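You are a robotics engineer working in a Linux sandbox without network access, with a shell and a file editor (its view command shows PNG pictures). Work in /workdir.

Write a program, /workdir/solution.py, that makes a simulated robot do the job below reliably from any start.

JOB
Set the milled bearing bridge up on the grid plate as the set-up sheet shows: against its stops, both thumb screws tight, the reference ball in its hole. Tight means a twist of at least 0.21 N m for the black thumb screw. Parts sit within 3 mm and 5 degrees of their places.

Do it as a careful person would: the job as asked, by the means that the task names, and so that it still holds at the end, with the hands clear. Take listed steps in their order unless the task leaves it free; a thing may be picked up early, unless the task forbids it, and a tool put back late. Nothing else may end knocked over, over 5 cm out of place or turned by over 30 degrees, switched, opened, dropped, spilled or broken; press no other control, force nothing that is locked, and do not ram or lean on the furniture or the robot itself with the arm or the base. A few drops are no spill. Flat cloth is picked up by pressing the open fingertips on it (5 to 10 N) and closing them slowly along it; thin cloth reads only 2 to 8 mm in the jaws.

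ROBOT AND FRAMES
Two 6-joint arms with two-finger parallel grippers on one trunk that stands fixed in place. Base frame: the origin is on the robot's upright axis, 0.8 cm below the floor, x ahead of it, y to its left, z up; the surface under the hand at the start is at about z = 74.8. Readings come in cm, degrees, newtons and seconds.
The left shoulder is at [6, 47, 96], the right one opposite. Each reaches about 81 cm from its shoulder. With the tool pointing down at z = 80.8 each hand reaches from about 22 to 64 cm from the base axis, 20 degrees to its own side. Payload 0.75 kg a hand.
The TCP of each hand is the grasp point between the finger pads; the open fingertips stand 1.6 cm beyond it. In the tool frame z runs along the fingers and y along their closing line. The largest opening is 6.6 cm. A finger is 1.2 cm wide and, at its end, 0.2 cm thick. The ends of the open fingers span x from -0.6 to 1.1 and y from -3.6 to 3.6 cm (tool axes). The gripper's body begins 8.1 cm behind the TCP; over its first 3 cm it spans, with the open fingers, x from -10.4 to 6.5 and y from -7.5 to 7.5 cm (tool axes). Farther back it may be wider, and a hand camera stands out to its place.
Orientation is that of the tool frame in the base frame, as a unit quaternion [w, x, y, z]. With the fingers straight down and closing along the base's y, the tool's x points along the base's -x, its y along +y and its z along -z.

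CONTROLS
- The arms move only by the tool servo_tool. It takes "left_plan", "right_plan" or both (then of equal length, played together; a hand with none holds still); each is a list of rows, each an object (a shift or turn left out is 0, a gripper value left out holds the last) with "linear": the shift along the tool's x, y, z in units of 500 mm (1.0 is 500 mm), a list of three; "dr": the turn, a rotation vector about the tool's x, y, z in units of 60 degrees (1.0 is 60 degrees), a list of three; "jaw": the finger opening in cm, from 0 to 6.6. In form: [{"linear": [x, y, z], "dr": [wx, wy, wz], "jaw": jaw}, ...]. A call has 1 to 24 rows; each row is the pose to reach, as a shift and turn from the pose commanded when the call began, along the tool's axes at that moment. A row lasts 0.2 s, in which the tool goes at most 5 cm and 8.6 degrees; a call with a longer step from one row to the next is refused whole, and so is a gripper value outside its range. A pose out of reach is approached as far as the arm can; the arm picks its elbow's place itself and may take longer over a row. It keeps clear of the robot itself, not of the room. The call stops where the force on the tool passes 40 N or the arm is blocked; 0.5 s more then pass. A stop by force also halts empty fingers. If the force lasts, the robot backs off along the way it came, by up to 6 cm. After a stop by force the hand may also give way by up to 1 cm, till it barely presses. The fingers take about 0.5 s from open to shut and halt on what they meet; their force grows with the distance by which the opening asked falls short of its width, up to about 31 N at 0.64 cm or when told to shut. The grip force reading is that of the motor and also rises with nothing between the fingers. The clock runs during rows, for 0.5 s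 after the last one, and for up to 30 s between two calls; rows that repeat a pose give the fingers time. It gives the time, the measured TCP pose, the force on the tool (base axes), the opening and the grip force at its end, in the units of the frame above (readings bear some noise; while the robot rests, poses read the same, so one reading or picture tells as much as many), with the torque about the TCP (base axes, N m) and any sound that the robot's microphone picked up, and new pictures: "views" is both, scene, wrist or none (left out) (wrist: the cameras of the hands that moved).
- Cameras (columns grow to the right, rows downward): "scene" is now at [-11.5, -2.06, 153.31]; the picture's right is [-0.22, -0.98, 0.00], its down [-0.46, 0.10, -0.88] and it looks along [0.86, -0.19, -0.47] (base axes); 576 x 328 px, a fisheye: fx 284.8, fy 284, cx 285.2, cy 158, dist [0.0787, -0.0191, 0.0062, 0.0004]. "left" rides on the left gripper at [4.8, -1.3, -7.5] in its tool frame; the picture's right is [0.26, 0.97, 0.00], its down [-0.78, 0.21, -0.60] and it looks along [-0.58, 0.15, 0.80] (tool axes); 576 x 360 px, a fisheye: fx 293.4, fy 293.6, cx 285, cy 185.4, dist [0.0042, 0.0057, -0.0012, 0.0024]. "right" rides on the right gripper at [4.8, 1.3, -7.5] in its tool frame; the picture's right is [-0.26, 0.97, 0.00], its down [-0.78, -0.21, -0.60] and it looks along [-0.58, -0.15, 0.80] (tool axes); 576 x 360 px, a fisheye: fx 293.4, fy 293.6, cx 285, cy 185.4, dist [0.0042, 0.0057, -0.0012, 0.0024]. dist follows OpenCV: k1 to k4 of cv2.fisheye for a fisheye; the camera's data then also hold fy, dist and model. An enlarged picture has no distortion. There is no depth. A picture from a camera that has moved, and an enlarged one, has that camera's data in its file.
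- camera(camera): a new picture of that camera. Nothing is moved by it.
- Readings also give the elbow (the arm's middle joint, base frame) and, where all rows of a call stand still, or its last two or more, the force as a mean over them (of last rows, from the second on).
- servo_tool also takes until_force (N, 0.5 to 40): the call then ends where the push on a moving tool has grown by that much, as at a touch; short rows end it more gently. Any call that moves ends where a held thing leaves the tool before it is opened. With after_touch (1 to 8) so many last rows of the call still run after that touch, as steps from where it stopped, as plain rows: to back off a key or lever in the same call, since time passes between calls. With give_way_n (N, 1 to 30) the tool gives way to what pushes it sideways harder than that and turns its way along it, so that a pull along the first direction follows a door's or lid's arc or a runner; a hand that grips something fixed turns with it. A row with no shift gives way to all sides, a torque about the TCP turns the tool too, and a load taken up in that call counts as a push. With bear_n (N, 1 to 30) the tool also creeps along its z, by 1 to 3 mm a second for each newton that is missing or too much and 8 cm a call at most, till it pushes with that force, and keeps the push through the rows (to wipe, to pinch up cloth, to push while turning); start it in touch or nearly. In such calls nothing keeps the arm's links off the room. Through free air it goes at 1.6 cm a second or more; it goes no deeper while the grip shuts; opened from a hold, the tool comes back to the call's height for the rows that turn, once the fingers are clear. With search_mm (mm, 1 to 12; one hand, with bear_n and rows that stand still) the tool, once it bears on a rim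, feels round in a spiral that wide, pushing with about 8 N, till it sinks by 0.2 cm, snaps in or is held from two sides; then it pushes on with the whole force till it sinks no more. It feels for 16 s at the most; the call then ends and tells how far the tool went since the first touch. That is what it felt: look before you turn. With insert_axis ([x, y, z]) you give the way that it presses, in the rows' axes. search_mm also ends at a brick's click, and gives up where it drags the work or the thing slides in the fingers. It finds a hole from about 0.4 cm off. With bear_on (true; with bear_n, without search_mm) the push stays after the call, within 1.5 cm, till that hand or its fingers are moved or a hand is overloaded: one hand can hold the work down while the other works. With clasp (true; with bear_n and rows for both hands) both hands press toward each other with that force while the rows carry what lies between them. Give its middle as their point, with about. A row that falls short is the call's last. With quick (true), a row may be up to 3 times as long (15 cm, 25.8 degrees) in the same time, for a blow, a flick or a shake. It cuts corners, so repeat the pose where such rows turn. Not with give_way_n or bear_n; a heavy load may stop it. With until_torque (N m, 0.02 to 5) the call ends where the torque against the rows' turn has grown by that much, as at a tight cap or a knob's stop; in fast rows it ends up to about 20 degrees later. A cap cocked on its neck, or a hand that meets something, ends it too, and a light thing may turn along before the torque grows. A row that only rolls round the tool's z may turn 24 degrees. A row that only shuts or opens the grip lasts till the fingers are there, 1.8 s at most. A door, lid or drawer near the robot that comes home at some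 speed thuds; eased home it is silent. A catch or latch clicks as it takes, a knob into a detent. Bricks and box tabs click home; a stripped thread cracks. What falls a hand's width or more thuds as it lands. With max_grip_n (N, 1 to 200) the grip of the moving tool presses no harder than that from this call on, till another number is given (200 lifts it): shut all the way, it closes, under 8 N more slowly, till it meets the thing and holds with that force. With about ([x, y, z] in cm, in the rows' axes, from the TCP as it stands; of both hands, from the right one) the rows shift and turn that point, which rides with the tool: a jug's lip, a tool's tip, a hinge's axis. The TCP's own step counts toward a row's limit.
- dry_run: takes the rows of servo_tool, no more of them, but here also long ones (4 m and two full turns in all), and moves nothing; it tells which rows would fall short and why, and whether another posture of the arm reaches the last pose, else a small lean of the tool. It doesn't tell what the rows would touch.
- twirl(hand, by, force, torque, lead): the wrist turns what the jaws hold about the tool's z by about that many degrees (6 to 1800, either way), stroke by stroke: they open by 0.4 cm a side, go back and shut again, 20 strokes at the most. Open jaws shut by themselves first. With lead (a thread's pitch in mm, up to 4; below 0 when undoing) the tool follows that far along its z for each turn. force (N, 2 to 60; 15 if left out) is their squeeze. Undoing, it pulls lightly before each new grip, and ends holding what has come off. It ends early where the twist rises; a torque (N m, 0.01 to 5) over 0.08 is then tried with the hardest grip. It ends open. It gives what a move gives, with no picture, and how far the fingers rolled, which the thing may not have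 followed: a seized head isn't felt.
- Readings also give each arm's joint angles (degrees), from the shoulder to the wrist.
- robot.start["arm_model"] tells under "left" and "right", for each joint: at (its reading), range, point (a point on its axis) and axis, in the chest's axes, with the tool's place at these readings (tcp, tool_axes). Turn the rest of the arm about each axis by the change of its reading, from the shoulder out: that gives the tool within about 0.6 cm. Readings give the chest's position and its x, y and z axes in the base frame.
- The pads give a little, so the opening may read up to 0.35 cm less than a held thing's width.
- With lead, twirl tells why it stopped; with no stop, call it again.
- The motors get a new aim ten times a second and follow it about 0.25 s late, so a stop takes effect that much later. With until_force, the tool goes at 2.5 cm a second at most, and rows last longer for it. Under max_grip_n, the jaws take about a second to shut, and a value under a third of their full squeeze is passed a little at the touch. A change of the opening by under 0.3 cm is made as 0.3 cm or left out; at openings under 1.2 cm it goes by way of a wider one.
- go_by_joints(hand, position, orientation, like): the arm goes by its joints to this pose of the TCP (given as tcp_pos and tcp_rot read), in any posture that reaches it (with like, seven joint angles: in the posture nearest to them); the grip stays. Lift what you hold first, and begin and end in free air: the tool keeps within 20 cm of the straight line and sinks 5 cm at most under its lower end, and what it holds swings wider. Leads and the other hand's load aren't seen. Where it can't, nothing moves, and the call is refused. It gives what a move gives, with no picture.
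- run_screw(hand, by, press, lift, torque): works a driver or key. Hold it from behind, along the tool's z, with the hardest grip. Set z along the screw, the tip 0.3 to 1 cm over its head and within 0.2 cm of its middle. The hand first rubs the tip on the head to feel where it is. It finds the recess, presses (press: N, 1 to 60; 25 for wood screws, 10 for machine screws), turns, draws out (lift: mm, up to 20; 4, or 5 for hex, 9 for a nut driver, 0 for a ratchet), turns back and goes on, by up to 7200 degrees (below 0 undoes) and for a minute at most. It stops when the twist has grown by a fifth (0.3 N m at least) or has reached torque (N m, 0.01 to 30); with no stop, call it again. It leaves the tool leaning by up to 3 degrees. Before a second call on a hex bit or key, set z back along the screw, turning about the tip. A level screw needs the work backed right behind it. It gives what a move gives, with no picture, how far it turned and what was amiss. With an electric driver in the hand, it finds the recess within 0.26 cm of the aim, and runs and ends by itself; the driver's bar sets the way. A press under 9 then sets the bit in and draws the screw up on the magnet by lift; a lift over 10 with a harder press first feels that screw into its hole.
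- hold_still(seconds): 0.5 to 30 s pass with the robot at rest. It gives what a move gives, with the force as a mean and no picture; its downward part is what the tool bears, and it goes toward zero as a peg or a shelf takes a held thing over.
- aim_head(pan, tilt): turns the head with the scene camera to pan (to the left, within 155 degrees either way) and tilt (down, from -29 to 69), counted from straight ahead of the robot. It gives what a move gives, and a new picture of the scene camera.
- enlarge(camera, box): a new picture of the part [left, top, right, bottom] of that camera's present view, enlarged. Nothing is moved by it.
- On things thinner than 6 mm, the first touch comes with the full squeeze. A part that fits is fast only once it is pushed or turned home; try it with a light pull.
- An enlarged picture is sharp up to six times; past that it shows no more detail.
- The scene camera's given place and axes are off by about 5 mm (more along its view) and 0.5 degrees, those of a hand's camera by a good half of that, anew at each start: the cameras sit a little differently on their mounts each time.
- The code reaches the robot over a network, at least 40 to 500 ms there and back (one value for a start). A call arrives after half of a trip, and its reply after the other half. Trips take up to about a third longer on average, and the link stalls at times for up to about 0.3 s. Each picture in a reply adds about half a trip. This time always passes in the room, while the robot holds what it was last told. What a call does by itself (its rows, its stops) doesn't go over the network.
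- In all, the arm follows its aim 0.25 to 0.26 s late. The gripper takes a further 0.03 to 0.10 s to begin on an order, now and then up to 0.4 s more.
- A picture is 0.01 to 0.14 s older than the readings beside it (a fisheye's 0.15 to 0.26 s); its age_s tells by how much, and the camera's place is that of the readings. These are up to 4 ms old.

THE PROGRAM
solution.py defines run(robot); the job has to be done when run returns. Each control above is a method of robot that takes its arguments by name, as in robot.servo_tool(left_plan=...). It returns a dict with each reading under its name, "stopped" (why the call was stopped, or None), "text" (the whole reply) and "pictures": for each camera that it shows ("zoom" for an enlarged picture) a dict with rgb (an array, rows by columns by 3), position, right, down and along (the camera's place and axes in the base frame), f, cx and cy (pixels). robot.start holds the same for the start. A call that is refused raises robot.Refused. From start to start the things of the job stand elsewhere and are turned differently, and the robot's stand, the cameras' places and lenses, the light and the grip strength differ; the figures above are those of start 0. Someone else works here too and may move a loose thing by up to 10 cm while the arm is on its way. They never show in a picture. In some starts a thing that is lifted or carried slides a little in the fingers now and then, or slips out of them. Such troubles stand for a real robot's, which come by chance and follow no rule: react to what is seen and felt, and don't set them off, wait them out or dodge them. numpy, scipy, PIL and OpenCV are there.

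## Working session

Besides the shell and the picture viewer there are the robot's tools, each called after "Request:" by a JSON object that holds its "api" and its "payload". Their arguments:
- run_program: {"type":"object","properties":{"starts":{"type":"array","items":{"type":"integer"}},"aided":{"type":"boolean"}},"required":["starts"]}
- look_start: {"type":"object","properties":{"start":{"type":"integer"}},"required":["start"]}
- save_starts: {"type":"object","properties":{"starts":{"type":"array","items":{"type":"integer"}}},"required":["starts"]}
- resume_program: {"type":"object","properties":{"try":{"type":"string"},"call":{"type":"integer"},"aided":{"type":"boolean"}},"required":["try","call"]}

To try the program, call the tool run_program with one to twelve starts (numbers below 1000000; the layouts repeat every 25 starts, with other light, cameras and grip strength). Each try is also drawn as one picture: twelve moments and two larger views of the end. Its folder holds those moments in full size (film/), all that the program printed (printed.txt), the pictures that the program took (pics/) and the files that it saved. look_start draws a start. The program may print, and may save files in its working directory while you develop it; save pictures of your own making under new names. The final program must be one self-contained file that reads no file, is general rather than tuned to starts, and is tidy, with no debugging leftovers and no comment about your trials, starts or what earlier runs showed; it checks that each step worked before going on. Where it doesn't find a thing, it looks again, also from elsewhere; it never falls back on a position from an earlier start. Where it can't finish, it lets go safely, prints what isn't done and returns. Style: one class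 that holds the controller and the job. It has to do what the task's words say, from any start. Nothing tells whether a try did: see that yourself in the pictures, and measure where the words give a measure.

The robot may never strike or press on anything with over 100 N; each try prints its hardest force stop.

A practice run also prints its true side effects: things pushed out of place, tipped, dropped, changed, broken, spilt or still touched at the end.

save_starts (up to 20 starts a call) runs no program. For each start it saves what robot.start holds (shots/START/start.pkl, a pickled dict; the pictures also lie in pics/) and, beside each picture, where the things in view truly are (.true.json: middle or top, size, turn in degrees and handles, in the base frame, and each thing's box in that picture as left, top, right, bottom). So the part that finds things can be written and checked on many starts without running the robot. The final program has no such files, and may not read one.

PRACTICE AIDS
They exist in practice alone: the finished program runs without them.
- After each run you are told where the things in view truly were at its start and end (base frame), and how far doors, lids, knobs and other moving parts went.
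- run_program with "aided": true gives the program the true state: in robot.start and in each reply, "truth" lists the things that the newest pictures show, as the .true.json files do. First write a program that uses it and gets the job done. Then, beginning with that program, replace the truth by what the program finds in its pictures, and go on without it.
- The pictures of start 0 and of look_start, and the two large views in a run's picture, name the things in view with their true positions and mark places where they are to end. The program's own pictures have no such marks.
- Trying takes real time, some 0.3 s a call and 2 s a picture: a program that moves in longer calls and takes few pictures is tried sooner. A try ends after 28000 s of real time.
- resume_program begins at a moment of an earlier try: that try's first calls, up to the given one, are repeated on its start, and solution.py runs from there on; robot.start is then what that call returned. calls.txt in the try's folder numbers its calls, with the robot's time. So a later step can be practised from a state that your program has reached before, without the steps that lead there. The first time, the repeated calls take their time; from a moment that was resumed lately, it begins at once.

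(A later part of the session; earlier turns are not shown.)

```bash
cd /workdir && cat dev/src/30_vision.py dev/src/40_fit.py dev/src/45_grips.py
```

```text
# ---------------------------------------------------------------- pictures

def picture(data):
    """A picture with its lens; `given` is the camera's pose in the base frame as the robot tells it."""
    U, _, V = np.linalg.svd(np.array([data["right"], data["down"], data["along"]]).T)
    return Record(rgb=np.asarray(data["rgb"], np.float32), given=frame(data["position"], U @ V), pose=None,
                  focal=np.array([data["f"], data.get("fy", data["f"])]),
                  centre=np.array([data["cx"], data["cy"]]),
                  fisheye=np.array(data["dist"]) if data.get("model") == "fisheye" else None, screens=[])


def swell(shot, angle):
    return 1 + sum(k * angle ** (2 * n + 2) for n, k in enumerate(shot.fisheye))


def pixels(shot, points, pose=None):
    P = at(inverse(shot.pose if pose is None else pose), points)
    if shot.fisheye is None:
        return shot.centre + shot.focal * P[..., :2] / np.maximum(P[..., 2:], 1e-3)
    angle = np.arctan2(length(P[..., :2]), P[..., 2])
    return shot.centre + shot.focal * unit(P[..., :2]) * (angle * swell(shot, angle))[..., None]


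def rays(shot, spots):
    flat = (np.asarray(spots, float) - shot.centre) / shot.focal
    if shot.fisheye is None:
        angle = np.arctan(length(flat))
    else:
        angle = length(flat)
        for _ in range(8):
            angle = length(flat) / swell(shot, angle)
    return np.concatenate([unit(flat) * np.sin(angle)[..., None], np.cos(angle)[..., None]], -1) @ shot.pose[:3, :3].T


def on_level(shot, spots, height):
    """Where the rays through these pixels meet the level plane at that height."""
    way, eye = rays(shot, spots), shot.pose[:3, 3]
    return eye + way * (height - eye[2]) / way[..., 2:]


def inside(shot, spots, border=0):
    return ((spots >= border) & (spots <= np.array(shot.rgb.shape[1::-1]) - 1 - border)).all(-1)


def sample(image, spots):
    spots = spots.astype(np.float32)
    return cv2.remap(image, spots[..., 0], spots[..., 1], cv2.INTER_LINEAR, borderMode=cv2.BORDER_REPLICATE)


def plate_guesses(shot, height):
    """Poses, in the frame of the picture's pose, of dark patches of the plate's size, the likeliest first."""
    grey = np.log(shot.rgb.mean(2) + 10)
    steps = np.arange(-110.0, 111)
    level = np.stack(np.meshgrid(steps, steps, [height]), -1)[:, :, 0]
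    found = []
    for yaw in range(0, 180, 5):
        points = level @ rot("z", yaw).T
        spots = pixels(shot, points)
        top = sample(grey, spots)
        within, ends, flanks = (cv2.blur(top, size) for size in ((23, 15), (2, 15), (23, 2)))
        around = np.min([np.roll(ends, 16, 1), np.roll(ends, -16, 1), np.roll(flanks, 11, 0), np.roll(flanks, -11, 0)], 0)
        contrast = around - within - np.sqrt(np.abs(cv2.blur(top * top, (23, 15)) - within**2))
        peaks = (contrast == cv2.dilate(contrast, np.ones((21, 21)))) & (contrast > 0) & inside(shot, spots, 15)
        found += [(merit, place, yaw) for merit, place in zip(contrast[peaks], points[peaks])]
    guesses = []
    for _, place, yaw in sorted(found, key=lambda entry: -entry[0]):
        if all(length(place - other[:3, 3]) > 10 for other in guesses):
            guesses.append(frame(place, rot("z", yaw if rot("z", yaw)[:, 1] @ place > 0 else yaw + 180)))
    return guesses


def dark_spots(shot):
    """Middles and areas of the small patches that are much darker than all round them."""
    grey = cv2.GaussianBlur(shot.rgb.mean(2), (0, 0), 0.7)
    ground = cv2.morphologyEx(cv2.morphologyEx(grey, cv2.MORPH_OPEN, np.ones((7, 7))), cv2.MORPH_CLOSE, np.ones((45, 45)))
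    depth = np.clip((0.62 - grey / (ground + 1)) / 0.3, 0, 1)
    count, labels, stats, _ = cv2.connectedComponentsWithStats((depth > 0).astype(np.uint8))
    rows, columns = np.indices(grey.shape)
    area, across, down = (np.bincount(labels.ravel(), (depth * w).ravel(), count) for w in (1, columns, rows))
    whole = inside(shot, stats[:, :2], 1) & inside(shot, stats[:, :2] + stats[:, 2:4] - 1, 1)
    keep = whole & (area > 4) & (area < 3000)
    return np.c_[across, down][keep] / area[keep, None], area[keep]


def grid_view(shot, pose):
    """For a camera at this pose: the point that each hole's dark part centres on, and its area in pixels."""
    away = GRID - pose[:3, 3]
    steep = np.maximum(-away[:, 2], 1e-3) / length(away[:, :2])
    level = unit(away * [1, 1, 0])
    near, far = np.minimum(CHAMFER / steep, CHAMFER), CHAMFER / steep
    points = GRID - level * ((near + far) / 2)[:, None]
    spots = pixels(shot, points, pose)
    a = pixels(shot, points + level * np.maximum(BORE + (near - far) / 2, 0)[:, None], pose) - spots
    b = pixels(shot, points + np.cross(level, [0, 0, BORE]), pose) - spots
    area = np.pi * np.abs(a[:, 0] * b[:, 1] - a[:, 1] * b[:, 0])
    return points, spots, np.where((steep > 0.27) & inside(shot, spots, 3), area, 0)


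def match_grid(shot, spots, areas, pose, tolerances):
    """Refines a camera pose on the plate's holes. Gives the pose, how sure it is, and the holes matched."""
    if len(spots) < 4:
        return None
    for tolerance in tolerances:
        points, expected, area = grid_view(shot, pose)
        apart = length(expected[:, None] - spots)
        misfit = np.abs(np.sqrt(areas) - np.sqrt(area)[:, None]) > 1.2 + (0.08 + 0.02 * tolerance) * np.sqrt(areas)
        apart[misfit | (area[:, None] < 8)] = np.inf
        partner = apart.argmin(1)
        used = (apart.min(1) < tolerance) & (apart.argmin(0)[partner] == np.arange(len(GRID)))
        if used.sum() < 4:
            return None
        fit = least_squares(lambda x: np.r_[(pixels(shot, points[used], pose @ nudge(x)) - spots[partner[used]]).ravel(),
                                            0.2 * x], np.zeros(6), loss="soft_l1", f_scale=0.4)
        pose = pose @ nudge(fit.x)
    error = np.sqrt(np.mean(fit.fun[:-6] ** 2))
    return Record(pose=pose, used=used, error=error, spread=inverse(fit.jac.T @ fit.jac) * max(error, 0.25) ** 2)


def search_grid(shot, pose, pivot, shift, swing):
    """Matches the grid from many guesses round a rough camera pose and gives the match with the most holes."""
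    spots, areas = dark_spots(shot)
    random = np.random.default_rng(0)
    best = None
    for k in range(60):
        guess = frame(pivot) @ nudge(random.normal(size=6) * np.r_[shift, swing] * min(k / 8, 1)) @ frame(-pivot) @ pose
        match = match_grid(shot, spots, areas, guess, (16, 9, 5, 2))
        if match and (best is None or match.used.sum() - 4 * match.error > best.used.sum() - 4 * best.error):
            best = match
            if best.used.sum() >= 37:
                break
    return best


# ---------------------------------------------------------------- fitting shapes to pictures

def colours_of(rgb):
    """Masks of the pixels that have no particular colour, or one of COLOURS."""
    some = rgb[::8, ::8].reshape(-1, 3) + 1
    cast = some[some.min(1) > 0.65 * some.max(1)].sum(0) + 1000
    even = cv2.GaussianBlur(rgb, (0, 0), 1.0) * (cast.mean() / cast / 255)
    hue, richness, light = cv2.split(cv2.cvtColor(even, cv2.COLOR_RGB2HSV))
    return np.array([np.zeros(hue.shape, bool),
                     (np.abs(wrap(hue - 212)) < 30) & (richness > 0.3) & (light > 0.13),
                     (np.abs(wrap(hue - 358)) < 28) & (richness > 0.36) & (light > 0.1),
                     (np.abs(wrap(hue - 45)) < 18) & (richness > 0.45) & (light > 0.12),
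                     light < 0.33])


def edge_map(shot):
    """For eight directions, each pixel's distance from the nearest edge that runs that way; and the colour masks."""
    if not hasattr(shot, "cache"):
        smooth = cv2.GaussianBlur(np.sqrt(shot.rgb + 12), (0, 0), 1.1) * 40
        gx, gy = cv2.Sobel(smooth, cv2.CV_32F, 1, 0), cv2.Sobel(smooth, cv2.CV_32F, 0, 1)
        noise = max(np.median(np.hypot(gx, gy)), 7)
        edges = cv2.Canny(gx.astype(np.int16), gy.astype(np.int16), 2.5 * noise, 4.2 * noise, L2gradient=True) > 0
        twice = np.degrees(np.arctan2(2 * (gx * gy).sum(2), (gx * gx - gy * gy).sum(2)))
        apart = [cv2.distanceTransform((~(edges & (np.abs(wrap(twice - 45 * k)) < 42))).astype(np.uint8), cv2.DIST_L2, 3)
                 for k in range(8)]
        shot.cache = np.array(apart), colours_of(shot.rgb)
    return shot.cache


def trace(thing, shot, screens, count=260, border=4):
    """The part of a thing's outline that the picture should show."""
    eye = shot.pose[:3, 3]
    points, along, out, colours = outline(thing, eye, count)
    R = thing.pose[:3, :3]
    points, along, out = at(thing.pose, points), along @ R.T, out @ R.T
    spots = pixels(shot, points)
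    run = pixels(shot, points + 0.01 * along) - spots
    normals = unit(run)[:, ::-1] * [1, -1]
    outward = np.sign(((pixels(shot, points + 0.01 * out) - spots) * normals).sum(1))
    scale = shot.focal[0] / length(points - eye)
    keep = (inside(shot, spots, border) & (length(run) > 0.003 * scale) & ~hidden_by([thing], eye, points, -0.012)
            & ~hidden_by([*screens, *shot.screens], eye, points, 0.06))
    return Record(shot=shot, points=points[keep], spots=spots[keep], normals=normals[keep], scale=scale[keep],
                  outward=outward[keep], colours=(colours * (outward != 0))[keep],
                  bins=np.round(bearing(normals[keep]) / 22.5).astype(int) % 8)


def agreement(line, spots, slack):
    """How well an outline, moved to these pixels, lies on the picture's edges and round its colour (0 to 1)."""
    apart, masks = edge_map(line.shot)

    def lookup(stack, layer, where):
        column, row = np.moveaxis(np.clip(where + 0.5, 0, np.array(stack.shape[:0:-1]) - 1).astype(int), -1, 0)
        return stack[layer, row, column]

    edges = np.exp(-0.5 * (lookup(apart, line.bins, spots) / slack) ** 2).mean(-1)
    tinted = line.colours > 0
    if tinted.sum() < 5:
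        return edges
    within = (spots - line.normals * (0.2 * line.scale * line.outward)[:, None])[..., tinted, :]
    return edges * np.clip(0.15 + 1.3 * lookup(masks, line.colours[tinted], within).mean(-1), 0, 1)


def sightings(form, stances, shot, wanted):
    """The likeliest poses of a thing in the picture. Each of the stances may be shifted sideways to wanted places."""
    colour = form.solids[0].colour
    apart, masks = edge_map(shot)
    telling = cv2.erode(masks[colour].astype(np.uint8), np.ones((3, 3))) if colour else (apart.min(0) < 1).astype(np.uint8)
    tile = int(min(0.22 * shot.focal[0], 192))
    spots = np.argwhere(cv2.dilate(telling, np.ones((41, 41)))[::4, ::4])[:, ::-1] * 4
    tiles = spots // tile @ [1, 100]
    found = []
    for stance, ground in stances:
        middle = at(stance, form.middle)
        places = on_level(shot, spots, middle[2])
        fitting = wanted(places, ground) & (rays(shot, spots)[:, 2] < -0.3)
        for number in np.unique(tiles[fitting]):
            members = np.flatnonzero(fitting & (tiles == number))
            centre = places[members].mean(0)
            line = trace(body(form, frame(centre - middle) @ stance), shot, [body(GROUND, frame([0, 0, ground]))], 90, -999)
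            if len(line.spots) >= 30:
                moved = line.spots + (spots[members] - pixels(shot, centre))[:, None]
                merit = agreement(line, moved, 2 + 0.015 * np.ptp(line.spots, axis=0).max())
                for _ in range(3):
                    place = places[members[merit.argmax()]]
                    found.append((merit.max(), frame(place - middle) @ stance, ground))
                    merit[length(places[members] - place) < 2] = 0
    return sorted(found, key=lambda entry: -entry[0])


def edge_offsets(line, reach):
    """How far across the outline the picture's edge lies at each point, in pixels, and whether there is one."""
    steps = np.arange(-reach - 1.5, reach + 1.6, 0.5)
    across = line.spots[:, None] + steps[:, None] * line.normals[:, None]
    along = line.normals[:, None, ::-1] * [1, -1]
    profile = np.mean([sample(line.shot.rgb, across + k * along) for k in (-2, -1, 0, 1, 2)], 0)
    slope = length(profile[:, 4:] + profile[:, 3:-1] - profile[:, 1:-3] - profile[:, :-4])
    before, here, after, steps = slope[:, :-2], slope[:, 1:-1], slope[:, 2:], steps[3:-3]
    merit = np.sqrt(here) * (here >= before) * (here > after) * (here > 12) * np.exp(-(steps / reach) ** 2)
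    best = np.arange(len(merit)), merit.argmax(1)
    bend = np.minimum(before[best] - 2 * here[best] + after[best], -1e-6)
    return steps[best[1]] + np.clip(0.25 * (before[best] - after[best]) / bend, -0.5, 0.5), merit[best] > 0


def fit_body(thing, shots, doubt, screens=(), pivot=None):
    """Fits a thing's outline to the pictures.

    doubt is how far it may be off: along and about the axes of pivot, a frame fixed to the thing.
    Gives the pose, and the share of the outline that the pictures confirm.
    """
    doubt = np.array(doubt, float)
    pivot = np.eye(4) if pivot is None else pivot
    random = np.random.default_rng(0)

    def posed(x):
        return thing.pose @ pivot @ nudge(x[:6] * doubt) @ inverse(pivot)

    def traces(x):
        pose = posed(x)
        lines = [trace(body(thing.shape, pose), shot, screens) for shot in shots]
        lines = [line for line in lines if len(line.spots) >= 12]
        for line in lines:
            moved = [at(posed(x + step) @ inverse(pose), line.points) for step in 0.01 * np.eye(7)[:6]]
            line.slopes = (pixels(line.shot, np.array(moved)) - line.spots) / 0.01
        return lines

    x, cloud = np.zeros(7), np.eye(6)
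    for stage in range(5):
        lines = traces(x)
        if not lines:
            return Record(pose=thing.pose, merit=0.0, share=0.0, count=0, spread=doubt)
        tries = random.multivariate_normal(np.zeros(6), cloud, 2500 if stage == 0 else 800)
        merit = -0.004 * ((x[:6] + tries) ** 2).sum(1)
        for line in lines:
            moves = np.tensordot(tries, line.slopes, 1)
            merit += agreement(line, line.spots + moves, max(0.25 * moves.std(), 1.2)) / len(lines)
        best = tries[np.argsort(-merit)[:25]]
        x[:6] += best[0]
        cloud = 0.5 * (best - best[0]).T @ (best - best[0]) / len(best)
    for reach in (5, 3, 2, 2):
        lines = traces(x) or lines
        offsets, found = (np.concatenate(part) for part in zip(*(edge_offsets(line, reach) for line in lines)))
        J = np.concatenate([np.c_[(line.slopes * line.normals).sum(2).T, 0.006 * line.scale * line.outward] for line in lines])
        noise = np.concatenate([0.4 + 0.008 * line.scale for line in lines])
        step = np.zeros(7)
        for width in np.linspace(reach, 1.2, 5):
            weight = found / (1 + ((offsets - J @ step) / (width * noise)) ** 2) ** 2 / (2.5 * noise) ** 2
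            spread = inverse(J.T * weight @ J + np.eye(7))
            step = spread @ (J.T * weight @ offsets - x)
        x += step
    confirmed = found & (np.abs(offsets - J @ step) < 2 * noise)
    lines = traces(x) or lines
    merit = np.mean([agreement(line, line.spots, 1.2 + 0.015 * line.scale) for line in lines])
    return Record(pose=posed(x), merit=merit, share=confirmed.mean(), count=confirmed.sum(), spread=np.sqrt(np.diag(spread))[:6] * doubt)


# ---------------------------------------------------------------- the set-up sheet, and ways to hold and rest the parts

SHEET = ([("support", hole, frame(HOLES[hole])) for hole in ("C3", "F3", "D2")]
         + [("pin", hole, frame(HOLES[hole])) for hole in ("C4", "F4", "B2")]
         + [("bridge", "the stops", frame([-0.05, -0.5, 2]))]
         + [("clamp", hole, frame(HOLES[hole], rot("z", yaw))) for hole, yaw in (("A3", 0), ("H3", 180))]
         + [("screw", hole, frame(HOLES[hole] + [0, 0, 4.2])) for hole in ("B3", "G3")]
         + [("ball", "H5", frame(HOLES["H5"]))])
PITCH, THREAD = 0.125, 0.68         # the thumb screws' pitch, and how far they go in by turning

# Where a part is held: the point, the hand's heading, how far the fingertips pass the point, and the width there.
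HOLDS = {"support": [((0, 0, 1.45), 0, 0.9, 1.6)],
         "pin": [((0, 0, 2.9), 0, 1.3, 1.2)],
         "ball": [((0, 0, 4.7), 0, 1.4, 2.4)],
         "screw": [((0, 0, 1.4), 0, 0.85, 2.8)],
         "bridge": [((2.07, 0, 2.6), heading, 1.0, 4.4) for heading in range(0, 360, 10)],
         "clamp": [((1.2, 0, 3.8), 0, 1.1, 2.0), ((1.2, 0, 3.8), 180, 1.1, 2.0),
                   ((2.25, 0, 4.0), 90, 0.45, 6.3), ((2.25, 0, 4.0), 270, 0.45, 6.3)]}
# Roll and pitch in which a part lies still on a flat top.
RESTS = {"support": [(0, 90), (0, 180)], "pin": [(0, 90)], "ball": [(0, 84.6)], "screw": [(0, 79.3), (0, 180)],
         "bridge": [(0, 0)], "clamp": [(90, 0), (-90, 0), (0, 39), (0, -90), (0, 180)]}
# Height of a part's origin in its holder, and in a spare hole of the plate.
STORED = {"support": -0.3, "pin": -0.3, "ball": -0.3, "clamp": -0.3, "screw": 3.65, "bridge": BENCH}
PLUGGED = {"support": 0, "pin": 0, "ball": 0, "clamp": 0, "screw": 3.6}
TIPS = np.array([0.28, 0, 1.6])     # between the fingertips, in the tool's frame


def hand_balls(gap):
    """Balls (x, y, z and radius, in the tool's frame) that stand for the hand at this opening."""
    blade = [(x, gap / 2 + y, 1.6 - back, 0) for back in (0, 0.7, 1.5, 2.5, 3.7, 5.2, 6.8)
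             for x in np.linspace(-0.22 - 0.4 * back, 0.78 + 0.19 * back, 2 if back < 1 else 3)
             for y in (0.1 * back, min(0.15 + 0.45 * back, 2.75))]
    housing = [(-0.2, 1.5, -9, 1.9), (-0.2, 4, -9, 1.9), (-0.2, 6.2, -9, 2.0), (5.3, 1.4, -8.25, 1.7),
               (-9.6, 1, -11.3, 2.4), (0, 1.5, -14, 2.4), (0, 1.5, -19, 2.4)]
    half = np.array(blade + housing)
    return np.vstack([half, half * [1, -1, 1, 1]])


def clearance(bodies, tools, balls):
    return (distance_to(bodies, at(tools, balls[..., :3])) - balls[..., 3]).min(-1)


def grips_for(kind):
    """The tool's possible poses in the part's frame, each with a cost that says how awkward it is."""
    grips = []
    for (point, heading, reach, width), tilt, side, shallow in product(
            HOLDS[kind], (5, 18, 30, 38, 45, 52, 90, 128, 140), (1, -1), (False, True)):
        pose = frame(point, pointing(heading, side * tilt)) @ frame([0, 0, 0.25 if shallow else reach] - TIPS)
        if clearance([body(SHAPES[kind])], pose, hand_balls(width + 0.3)) > 0.06:
            opening = min(width + 1.4, OPEN)
            grips.append(Record(pose=pose, width=width, opening=opening, balls=hand_balls(opening),
                                cost=min((tilt - 22) ** 2 / 700, 2) + 2 * shallow + (side < 0) + (opening == OPEN)))
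    return grips


def rests(kind, ground, step):
    """The poses, at all yaws, in which a part may lie at the origin of a top at that height."""
    form = SHAPES[kind]
    turns = [rot("z", yaw) @ rot("y", pitch) @ rot("x", roll)
             for roll, pitch in RESTS[kind] for yaw in range(0, 1 if pitch == 180 and kind in ROUND else 360, step)]
    return [frame([*-(R @ form.middle)[:2], ground - (form.corners @ R[2]).min()], R) for R in turns]


def holder(kind, pose):
    """The piece of its holder round a stored part."""
    if kind == "clamp":
        return body(shape(box((-2.5, 7.2), (-3.5, 3.5), (-3, 0)), box((4.2, 5.55), (-2.7, 2.7), (0, 3.2))), pose)
    return body(shape(box((-2.7, 2.7), (-3.5, 3.5), (-7, 0))), frame(pose[:3, 3]))


def alike(kind, pose):
    """The poses of a part that cannot be told from this one."""
    return pose @ frame(R=rot("z", np.arange(0, 360 if kind in ROUND else 1, 10)))


def level_pivot(thing):
    """A frame at the thing's middle with the plate's axes, given in the thing's frame."""
    return frame(thing.shape.middle, thing.pose[:3, :3].T)
```

```bash
cd /workdir && cat dev/src/50_control.py dev/src/60_see.py
```

```text
# ---------------------------------------------------------------- the controller and the job

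class SetUp:
    """The controller and the job. A step that does not work raises RuntimeError and is tried again."""

    def __init__(self, robot):
        self.robot = robot
        self.arms = [Record(name=name, side=side, root=np.eye(4), offset=np.zeros(6), flex=np.zeros(6), fix=np.eye(4),
                            shoulder=np.add(robot.start["chest position"], robot.start["arm_model"][name]["point"][1]),
                            lens=picture(robot.start["pictures"][name]), views=[],
                            aim=None, jaw=OPEN, load=None, parked=False)
                     for name, side in (("left", 1), ("right", -1))]
        self.note(robot.start)
        for arm in self.arms:
            arm.mount = arm.told_mount = inverse(arm.told) @ arm.lens.given
        self.base = None                # the robot's base frame
        self.scene = None               # the head camera's view
        self.fixed = [body(PLATE), body(GROUND, frame([0, 0, BENCH]))]
        self.fences = [body(GROUND, frame([0, 8.5, BENCH], rot("x", 63)))]      # the sheets that stand behind the plate
        grips = {kind: grips_for(kind) for kind in SHAPES}
        self.parts = [Record(kind=kind, shape=SHAPES[kind], grips=grips[kind], pose=None, last=None, in_hand=None, goal=None)
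                      for kind, _, _ in SHEET]

    # ------------------------------------------------------------ readings

    def call(self, control, **arguments):
        try:
            reply = getattr(self.robot, control)(**arguments)
        except self.robot.Refused as refusal:
            raise RuntimeError(f"{control} was refused: {refusal}") from refusal
        self.note(reply)
        return reply

    def note(self, reply):
        for arm in self.arms:
            if f"{arm.name}_tcp_pos" in reply:
                w, *xyz = reply[f"{arm.name}_tcp_rot"]
                arm.told = frame(reply[f"{arm.name}_tcp_pos"], Rotation.from_quat([*xyz, w]).as_matrix())
                arm.q = backward(frame(-arm.shoulder) @ arm.told)
                arm.gap = reply[f"{arm.name}_finger_gap"]
                arm.wrench = np.r_[reply[f"{arm.name}_wrist_force"], reply[f"{arm.name}_ft_torque"]]

    def tool(self, arm, q=None):
        """Where the tool truly is when the joints read q."""
        q = arm.q if q is None else q
        return arm.fix @ arm.root @ forward(q + arm.offset + arm.flex * weight_torques(q))

    def joints(self, arm, T):
        """What the joints read when the tool truly is at T."""
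        q = backward(inverse(arm.fix @ arm.root) @ T) - arm.offset
        return q - arm.flex * weight_torques(q)

    # ------------------------------------------------------------ moving

    def jump(self, arm, q):
        """Sends the arm to the aim q by an absolute order, so that its aim is known afterwards."""
        T = frame(arm.shoulder) @ forward(q)
        like = np.insert(q * [-arm.side, 1, 1, -arm.side, 1, -arm.side], 2, 0)
        self.call("go_by_joints", hand=arm.name, position=T[:3, 3].tolist(), like=like.tolist(),
                  orientation=np.roll(Rotation.from_matrix(T[:3, :3]).as_quat(), 1).tolist())
        arm.aim = np.array(q, float)

    def play(self, arm, rows, **options):
        """Runs rows of joint aims and jaw openings."""
        steps, last = [], arm.aim
        for aim, jaw in rows:
            aim = np.clip(aim, LOWEST_AIM, HIGHEST_AIM)
            step = inverse(forward(last)) @ forward(aim)
            count = int(max(length(step[:3, 3]) / 4.5, length(turn_vector(step[:3, :3])) / 7.5)) + 1
            steps += [(last + (aim - last) * (k + 1) / count, jaw) for k in range(count)]
            last = aim
        arm.parked = False
        for first in range(0, len(steps), 24):
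            part = steps[first:first + 24]
            moves = inverse(forward(arm.aim)) @ forward(np.array([aim for aim, _ in part]))
            plan = [{"linear": (T[:3, 3] / 50).tolist(), "dr": (turn_vector(T[:3, :3]) / 60).tolist(), "jaw": float(jaw)}
                    for T, (_, jaw) in zip(moves, part)]
            reply = self.call("servo_tool", **{f"{arm.name}_plan": plan}, **options)
            arm.aim, arm.jaw = part[-1]
            if reply["stopped"]:
                arm.aim = arm.q - trailing(weight_torques(arm.q), 0)
                raise RuntimeError(f"the {arm.name} arm was stopped: {reply['stopped']}")

    def drive(self, arm, path, jaw=None):
        self.play(arm, [(aim, arm.jaw if jaw is None else jaw) for aim in aims_along(arm.q, path)])

    def line(self, arm, *poses, pace=0.6):
        """Joint angles that lead the tool straight from each pose to the next, by about pace cm a row."""
        legs = [between(A, B, pace, 4 * pace) for A, B in zip(poses, poses[1:]) if not np.allclose(A, B)]
        return self.joints(arm, np.concatenate([*legs, poses[-1][None]]))

    def glide(self, arm, *poses, pace=0.6):
        self.drive(arm, self.line(arm, self.tool(arm), *poses, pace=pace))

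    def jaws(self, arm, jaw, **options):
        self.play(arm, [(arm.aim, jaw)] * 2, **options)

    def bodies(self, without):
        return self.fixed + [part for part in self.parts if part.pose is not None and part is not without]

    def travel(self, arm, T, jaw=None):
        """Goes up, across and down to T, no higher than it takes to clear everything."""
        for other in self.arms:
            if other is not arm:
                self.park(other)
        here, balls = self.tool(arm), hand_balls(max(arm.gap, jaw or 0))
        if arm.load:
            balls = np.vstack([balls, np.pad(at(arm.load.in_hand, arm.load.shape.skin), ((0, 0), (0, 1)))])
        for level in min(here[2, 3], T[2, 3]) + np.arange(0, 16, 1.5):
            A, B = (raised(X, max(level - X[2, 3], 0)) for X in (here, T))
            start, end = self.joints(arm, A), self.joints(arm, B)
            if clearance(self.bodies(None) + self.fences, self.tool(arm, np.linspace(start, end, 40)), balls).min() > 1.3:
                break
        self.drive(arm, np.vstack([self.line(arm, here, A, pace=1.2), sweep(start, end), self.line(arm, B, T, pace=1.2)]), jaw)

    def settle(self, arm, T, point, slack):
        """Comes down to T; where that point of the tool misses its place, it comes down again, aimed off."""
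        aimed = T
        for attempt in range(6):
            self.glide(arm, raised(aimed, 0.7), aimed, pace=0.5)
            miss = at(T, point) - at(self.tool(arm), point)
            across = unit(T[:2, 1]) @ miss[:2]
            if abs(across) < slack * (1 + attempt / 5) and length(miss[:2]) < 0.11 * (1 + attempt / 5):
                break
            aimed = frame(0.6 * miss) @ aimed

    def sink(self, arm, height, push=0.0):
        """Goes on straight down till the TCP is at that height, and presses for a moment with that force."""
        here = self.tool(arm)
        path = self.line(arm, here, raised(here, height - here[2, 3]), pace=0.35)
        aims = list(arm.aim + path - self.joints(arm, here))
        if push:
            aims += [aims[-1] + yielding(path[-1], [0, 0, -push * part]) for part in (0.5, 1, 1, 1, 0.2)]
        self.play(arm, [(aim, arm.jaw) for aim in aims])

    def rise(self, arm):
        here = self.tool(arm)
        if arm.views and here[2, 3] < 13:
            self.glide(arm, raised(here, 14 - here[2, 3]), pace=1.0)

    def park(self, arm):
        if not arm.parked:
            self.rise(arm)
            self.jump(arm, np.array([60.0 * arm.side, -30, 118, 0, 90, 0]))
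            arm.parked, arm.fix = True, np.eye(4)

    # ------------------------------------------------------------ looking

    def snap(self, arm):
        shot = picture(self.call("camera", camera=arm.name)["pictures"][arm.name])
        shot.camera, shot.pose, shot.screens = arm.name, self.tool(arm) @ arm.mount, [self.fingers(arm)]
        return shot

    def view(self, arm):
        """The hand camera's present view, without a new picture."""
        return Record(**dict(vars(arm.lens), camera=arm.name, given=arm.told @ arm.told_mount,
                             pose=self.tool(arm) @ arm.mount, screens=[self.fingers(arm)]))

    def fingers(self, arm):
        return body(shape(*finger(1, arm.gap), *finger(-1, arm.gap)), self.tool(arm))

    def zoom(self, view, points, border=8):
        """An enlarged picture of the part of this view that shows the points."""
        spots = pixels(view, points)
        size = np.array(view.rgb.shape[1::-1])
        side = int(np.clip(np.ptp(spots, axis=0).max() + 2 * border, 96, size[1]))
        corner = np.clip((spots.min(0) + spots.max(0) - side) / 2, 0, size - side).astype(int)
        reply = self.call("enlarge", camera=view.camera, box=[*corner.tolist(), *(corner + side).tolist()])
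        shot = picture(reply["pictures"]["zoom"])
        shot.camera, shot.screens = view.camera, view.screens
        shot.pose = view.pose @ frame(R=view.given[:3, :3].T @ shot.given[:3, :3])
        return shot

    def turn_head(self, pan, tilt):
        shot = picture(self.call("aim_head", pan=float(pan), tilt=float(tilt))["pictures"]["scene"])
        shot.camera, shot.pose = "scene", shot.given
        return shot

    def find_plate(self):
        """Finds the grid plate with the head's camera."""
        for pan, tilt in product((0, -50, 50), (52, 45)):
            view = self.turn_head(pan, tilt)
            for plate in plate_guesses(view, 75.5)[:2]:
                view.pose = inverse(plate) @ view.given
                shot = self.zoom(view, GRID)
                match = search_grid(shot, shot.pose, np.zeros(3), [1.2, 1.8, 0.5], [0.3, 0.3, 3])
                if match and match.used.sum() >= 36:
                    view.pose = match.pose @ inverse(shot.pose) @ view.pose
                    plate = view.given @ inverse(view.pose)
                    self.scene, self.base = view, inverse(frame(plate[:3, 3], rot("z", bearing(plate[:3, 0]))))
                    self.fences.append(body(shape(box((-40, 19), (-63, 63), (78.5, 85))), self.base))     # the robot's deck
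                    return
        raise RuntimeError("the grid plate was not found")

    def vantage(self, arm, point, swerve, tilt, roll, distance):
        """A pose of the tool from which the hand's camera sees the point, or None."""
        R = pointing(bearing(point - arm.root[:3, 3]) + swerve, tilt) @ rot("z", roll)
        T = frame(point - at(frame(R=R) @ arm.mount, [0, -0.12 * distance, distance]), R)
        T[2, 3] = max(T[2, 3], 11)
        for _ in range(12):
            if comfort(self.joints(arm, T)) > 0 and clearance(self.fences, T, hand_balls(OPEN)) > 1:
                return T
            T[:2, 3] += 1.5 * unit(arm.root[:2, 3] - T[:2, 3])
        return None

    def calibrate(self, arm):
        """Fits the arm's stand, its joints' errors and its camera's seat to all its views of the grid."""
        q = np.array([view.q for view in arm.views])
        seen = inverse(np.array([view.pose for view in arm.views]))
        floor = np.diag([0.015] * 3 + [0.05] * 3) ** 2
        weights = inverse(np.linalg.cholesky(np.array([view.spread + floor for view in arm.views])))
        doubt = np.r_[0.8, 0.8, 0.8, 0.1, 0.1, 0.6, 1, 1, 1, 3, 3, 3, 0, 0.05, 0.05, 0.2, 0.2, 0, [0.3] * 6]

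        def misfit(x):
            stand, arm.offset, arm.flex, seat = (x * doubt).reshape(4, 6)
            arm.root, arm.mount = nudge(stand) @ self.base @ frame(arm.shoulder), arm.told_mount @ nudge(seat)
            return np.r_[(weights @ six(seen @ self.tool(arm, q) @ arm.mount)[..., None]).ravel(), x]

        misfit(least_squares(misfit, np.zeros(24)).x)

    def learn_arm(self, arm):
        """Looks at the empty plate from several sides to learn where this hand truly goes."""
        arm.root = self.base @ frame(arm.shoulder)
        if length(arm.root[:2, 3]) > 92:
            return
        for way in ((0, 10, 0, 24), (35, 12, 0, 25), (-35, 12, 0, 25), (0, 22, 0, 36),
                    (0, 15, 45, 24), (0, 15, -45, 24), (0, 30, 0, 15)):
            T = self.vantage(arm, np.zeros(3), *way)
            if T is None:
                continue
            self.travel(arm, T, OPEN)
            shot = self.snap(arm)
            doubt = 0.4 if arm.views else 1
            match = search_grid(shot, shot.pose, self.tool(arm)[:3, 3], [0.6 * doubt] * 3, [2.5 * doubt] * 3)
            if match and match.used.sum() >= 18:
                match.q = arm.q
                arm.views.append(match)
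                self.calibrate(arm)

    def hands(self):
        return [arm for arm in self.arms if len(arm.views) >= 4]

    def check_grid(self, arm):
        """Corrects the hand's place by the holes that it sees from where it is, and gives that picture."""
        shot = self.snap(arm)
        match = match_grid(shot, *dark_spots(shot), shot.pose, (8, 4, 2))
        if match and match.used.sum() >= 6 and match.error < 0.6:
            doubt = np.diag([0.1] * 3 + [0.2] * 3) ** 2
            pose = shot.pose @ nudge(doubt @ inverse(doubt + 2 * match.spread) @ six(inverse(shot.pose) @ match.pose))
            arm.fix, shot.pose = pose @ inverse(shot.pose) @ arm.fix, pose
        return shot

    def look_at(self, arm, part, pose, doubt, pivot):
        """The pose, near the expected one, in which the hand's camera shows the part; None if it does not."""
        shot = self.zoom(self.view(arm), at(pose, part.shape.skin), 8 + 40 * doubt[0])
        best = None
        for width in (1, 2.5, 1.5):
            fit = fit_body(body(part.shape, best.pose if width == 1.5 else pose), [shot], width * np.array(doubt),
                           self.bodies(part), pivot)
            if best is None or fit.merit > best.merit + 0.02:
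                best = fit
            if best.merit > 0.68:
                break
        return best.pose if best.merit > 0.42 else None

    def spot(self, arm, part, doubt):
        """Measures where a part rests."""
        part.last = part.pose
        part.pose = self.look_at(arm, part, part.pose, [doubt, doubt, 0.15, 1.5, 1.5, 3], level_pivot(part))
        if part.pose is None:
            raise RuntimeError(f"the {part.kind} is not where it was expected")

    def spot_in_hand(self, arm, part):
        """Measures how a part sits in the fingers."""
        pose = self.look_at(arm, part, self.tool(arm) @ part.in_hand, [0.18, 0.08, 0.18, 1.5, 5, 1.5],
                            inverse(part.in_hand) @ frame(TIPS / 2))
        if pose is None:
            raise RuntimeError(f"the {part.kind} is not seen in the fingers")
        part.in_hand = inverse(self.tool(arm)) @ pose

    def survey(self, near):
        """Pictures of the bench, nearest to that place first: from the head's camera, then from the hands'."""
        def places(us, vs):
            return sorted((np.array([u, v, 0.0]) for u in us for v in vs), key=lambda place: length(place - near))

        for arm in self.arms:
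            self.park(arm)
        for place in places((-27, 0, 27), (-8,)) + places((-36, -12, 12, 36), (-20,)):
            yield self.zoom(self.scene, [place])
        for place in places((-30, -10, 10, 30), (-18, 0)):
            ways = product(sorted(self.hands(), key=lambda arm: length(arm.root[:3, 3] - place)), (-10, -30, -50))
            for arm, tilt in ways:
                T = self.vantage(arm, place, 0, tilt, 0, 24)
                if T is not None:
                    self.travel(arm, T, OPEN)
                    yield self.snap(arm)
                    break

    def pick_out(self, shot, parts):
        """Gives these parts of one kind the poses in which the picture shows such parts, as far as it does."""
        kind, form, fresh = parts[0].kind, parts[0].shape, parts[0].last is None
        heights = {(STORED[kind], STORED[kind])} | (set() if fresh else {(parts[0].goal[2, 3], 0)})
        stances = [(frame([0, 0, height], rot("z", yaw)), ground)
                   for height, ground in heights for yaw in range(0, 1 if kind in ROUND else 360, 10)]
        if not fresh:
            stances += [(pose, ground) for ground in (BENCH, 0) for pose in rests(kind, ground, 10)]

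        def wanted(places, ground):
            beside = distance_to([self.fixed[0], *self.fixed[2:]], places * [1, 1, 0] - [0, 0, 1.5])
            return (places[:, 1] < 8.5) & (fresh | (beside > -1 if ground == BENCH else beside < 1))

        def apart(A, B):
            return length(at(A, form.skin) - at(B, form.skin)).max()

        known = [part for part in self.parts if part.pose is not None]
        tried, fits = [], []
        for merit, pose, ground in sightings(form, stances, shot, wanted):
            if merit < 0.5 or len(tried) > len(parts) + 3:
                break
            if all(apart(pose, other) > 2.5 for other in tried) and distance_to(known, at(pose, form.middle)) > 0.8:
                tried.append(pose)
                thing, loose = body(form, pose), 0 if fresh else 1
                fits.append(fit_body(thing, [shot], [0.25, 0.25, 0.05 + 0.15 * loose, 2 * loose, 2 * loose, 5],
                                     [body(GROUND, frame([0, 0, ground])), *known], level_pivot(thing)))
        waiting = list(parts)
        for fit in sorted(fits, key=lambda fit: -fit.merit):
            if waiting and fit.merit > 0.57 and all(length(at(fit.pose, form.middle) - at(part.pose, form.middle)) > 2
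                                                    for part in self.parts if part.kind == kind and part.pose is not None):
                waiting.pop().pose = fit.pose
                if fresh and kind != "bridge":
                    self.fixed.append(holder(kind, fit.pose))

    def find(self, parts):
        """Looks for these parts till all are found or there is nowhere left to look from."""
        for shot in self.survey(np.zeros(3) if parts[0].last is None else parts[0].last[:3, 3]):
            for kind in SHAPES:
                missing = [part for part in parts if part.kind == kind and part.pose is None]
                if missing:
                    self.pick_out(shot, missing)
            if all(part.pose is not None for part in parts):
                return
```

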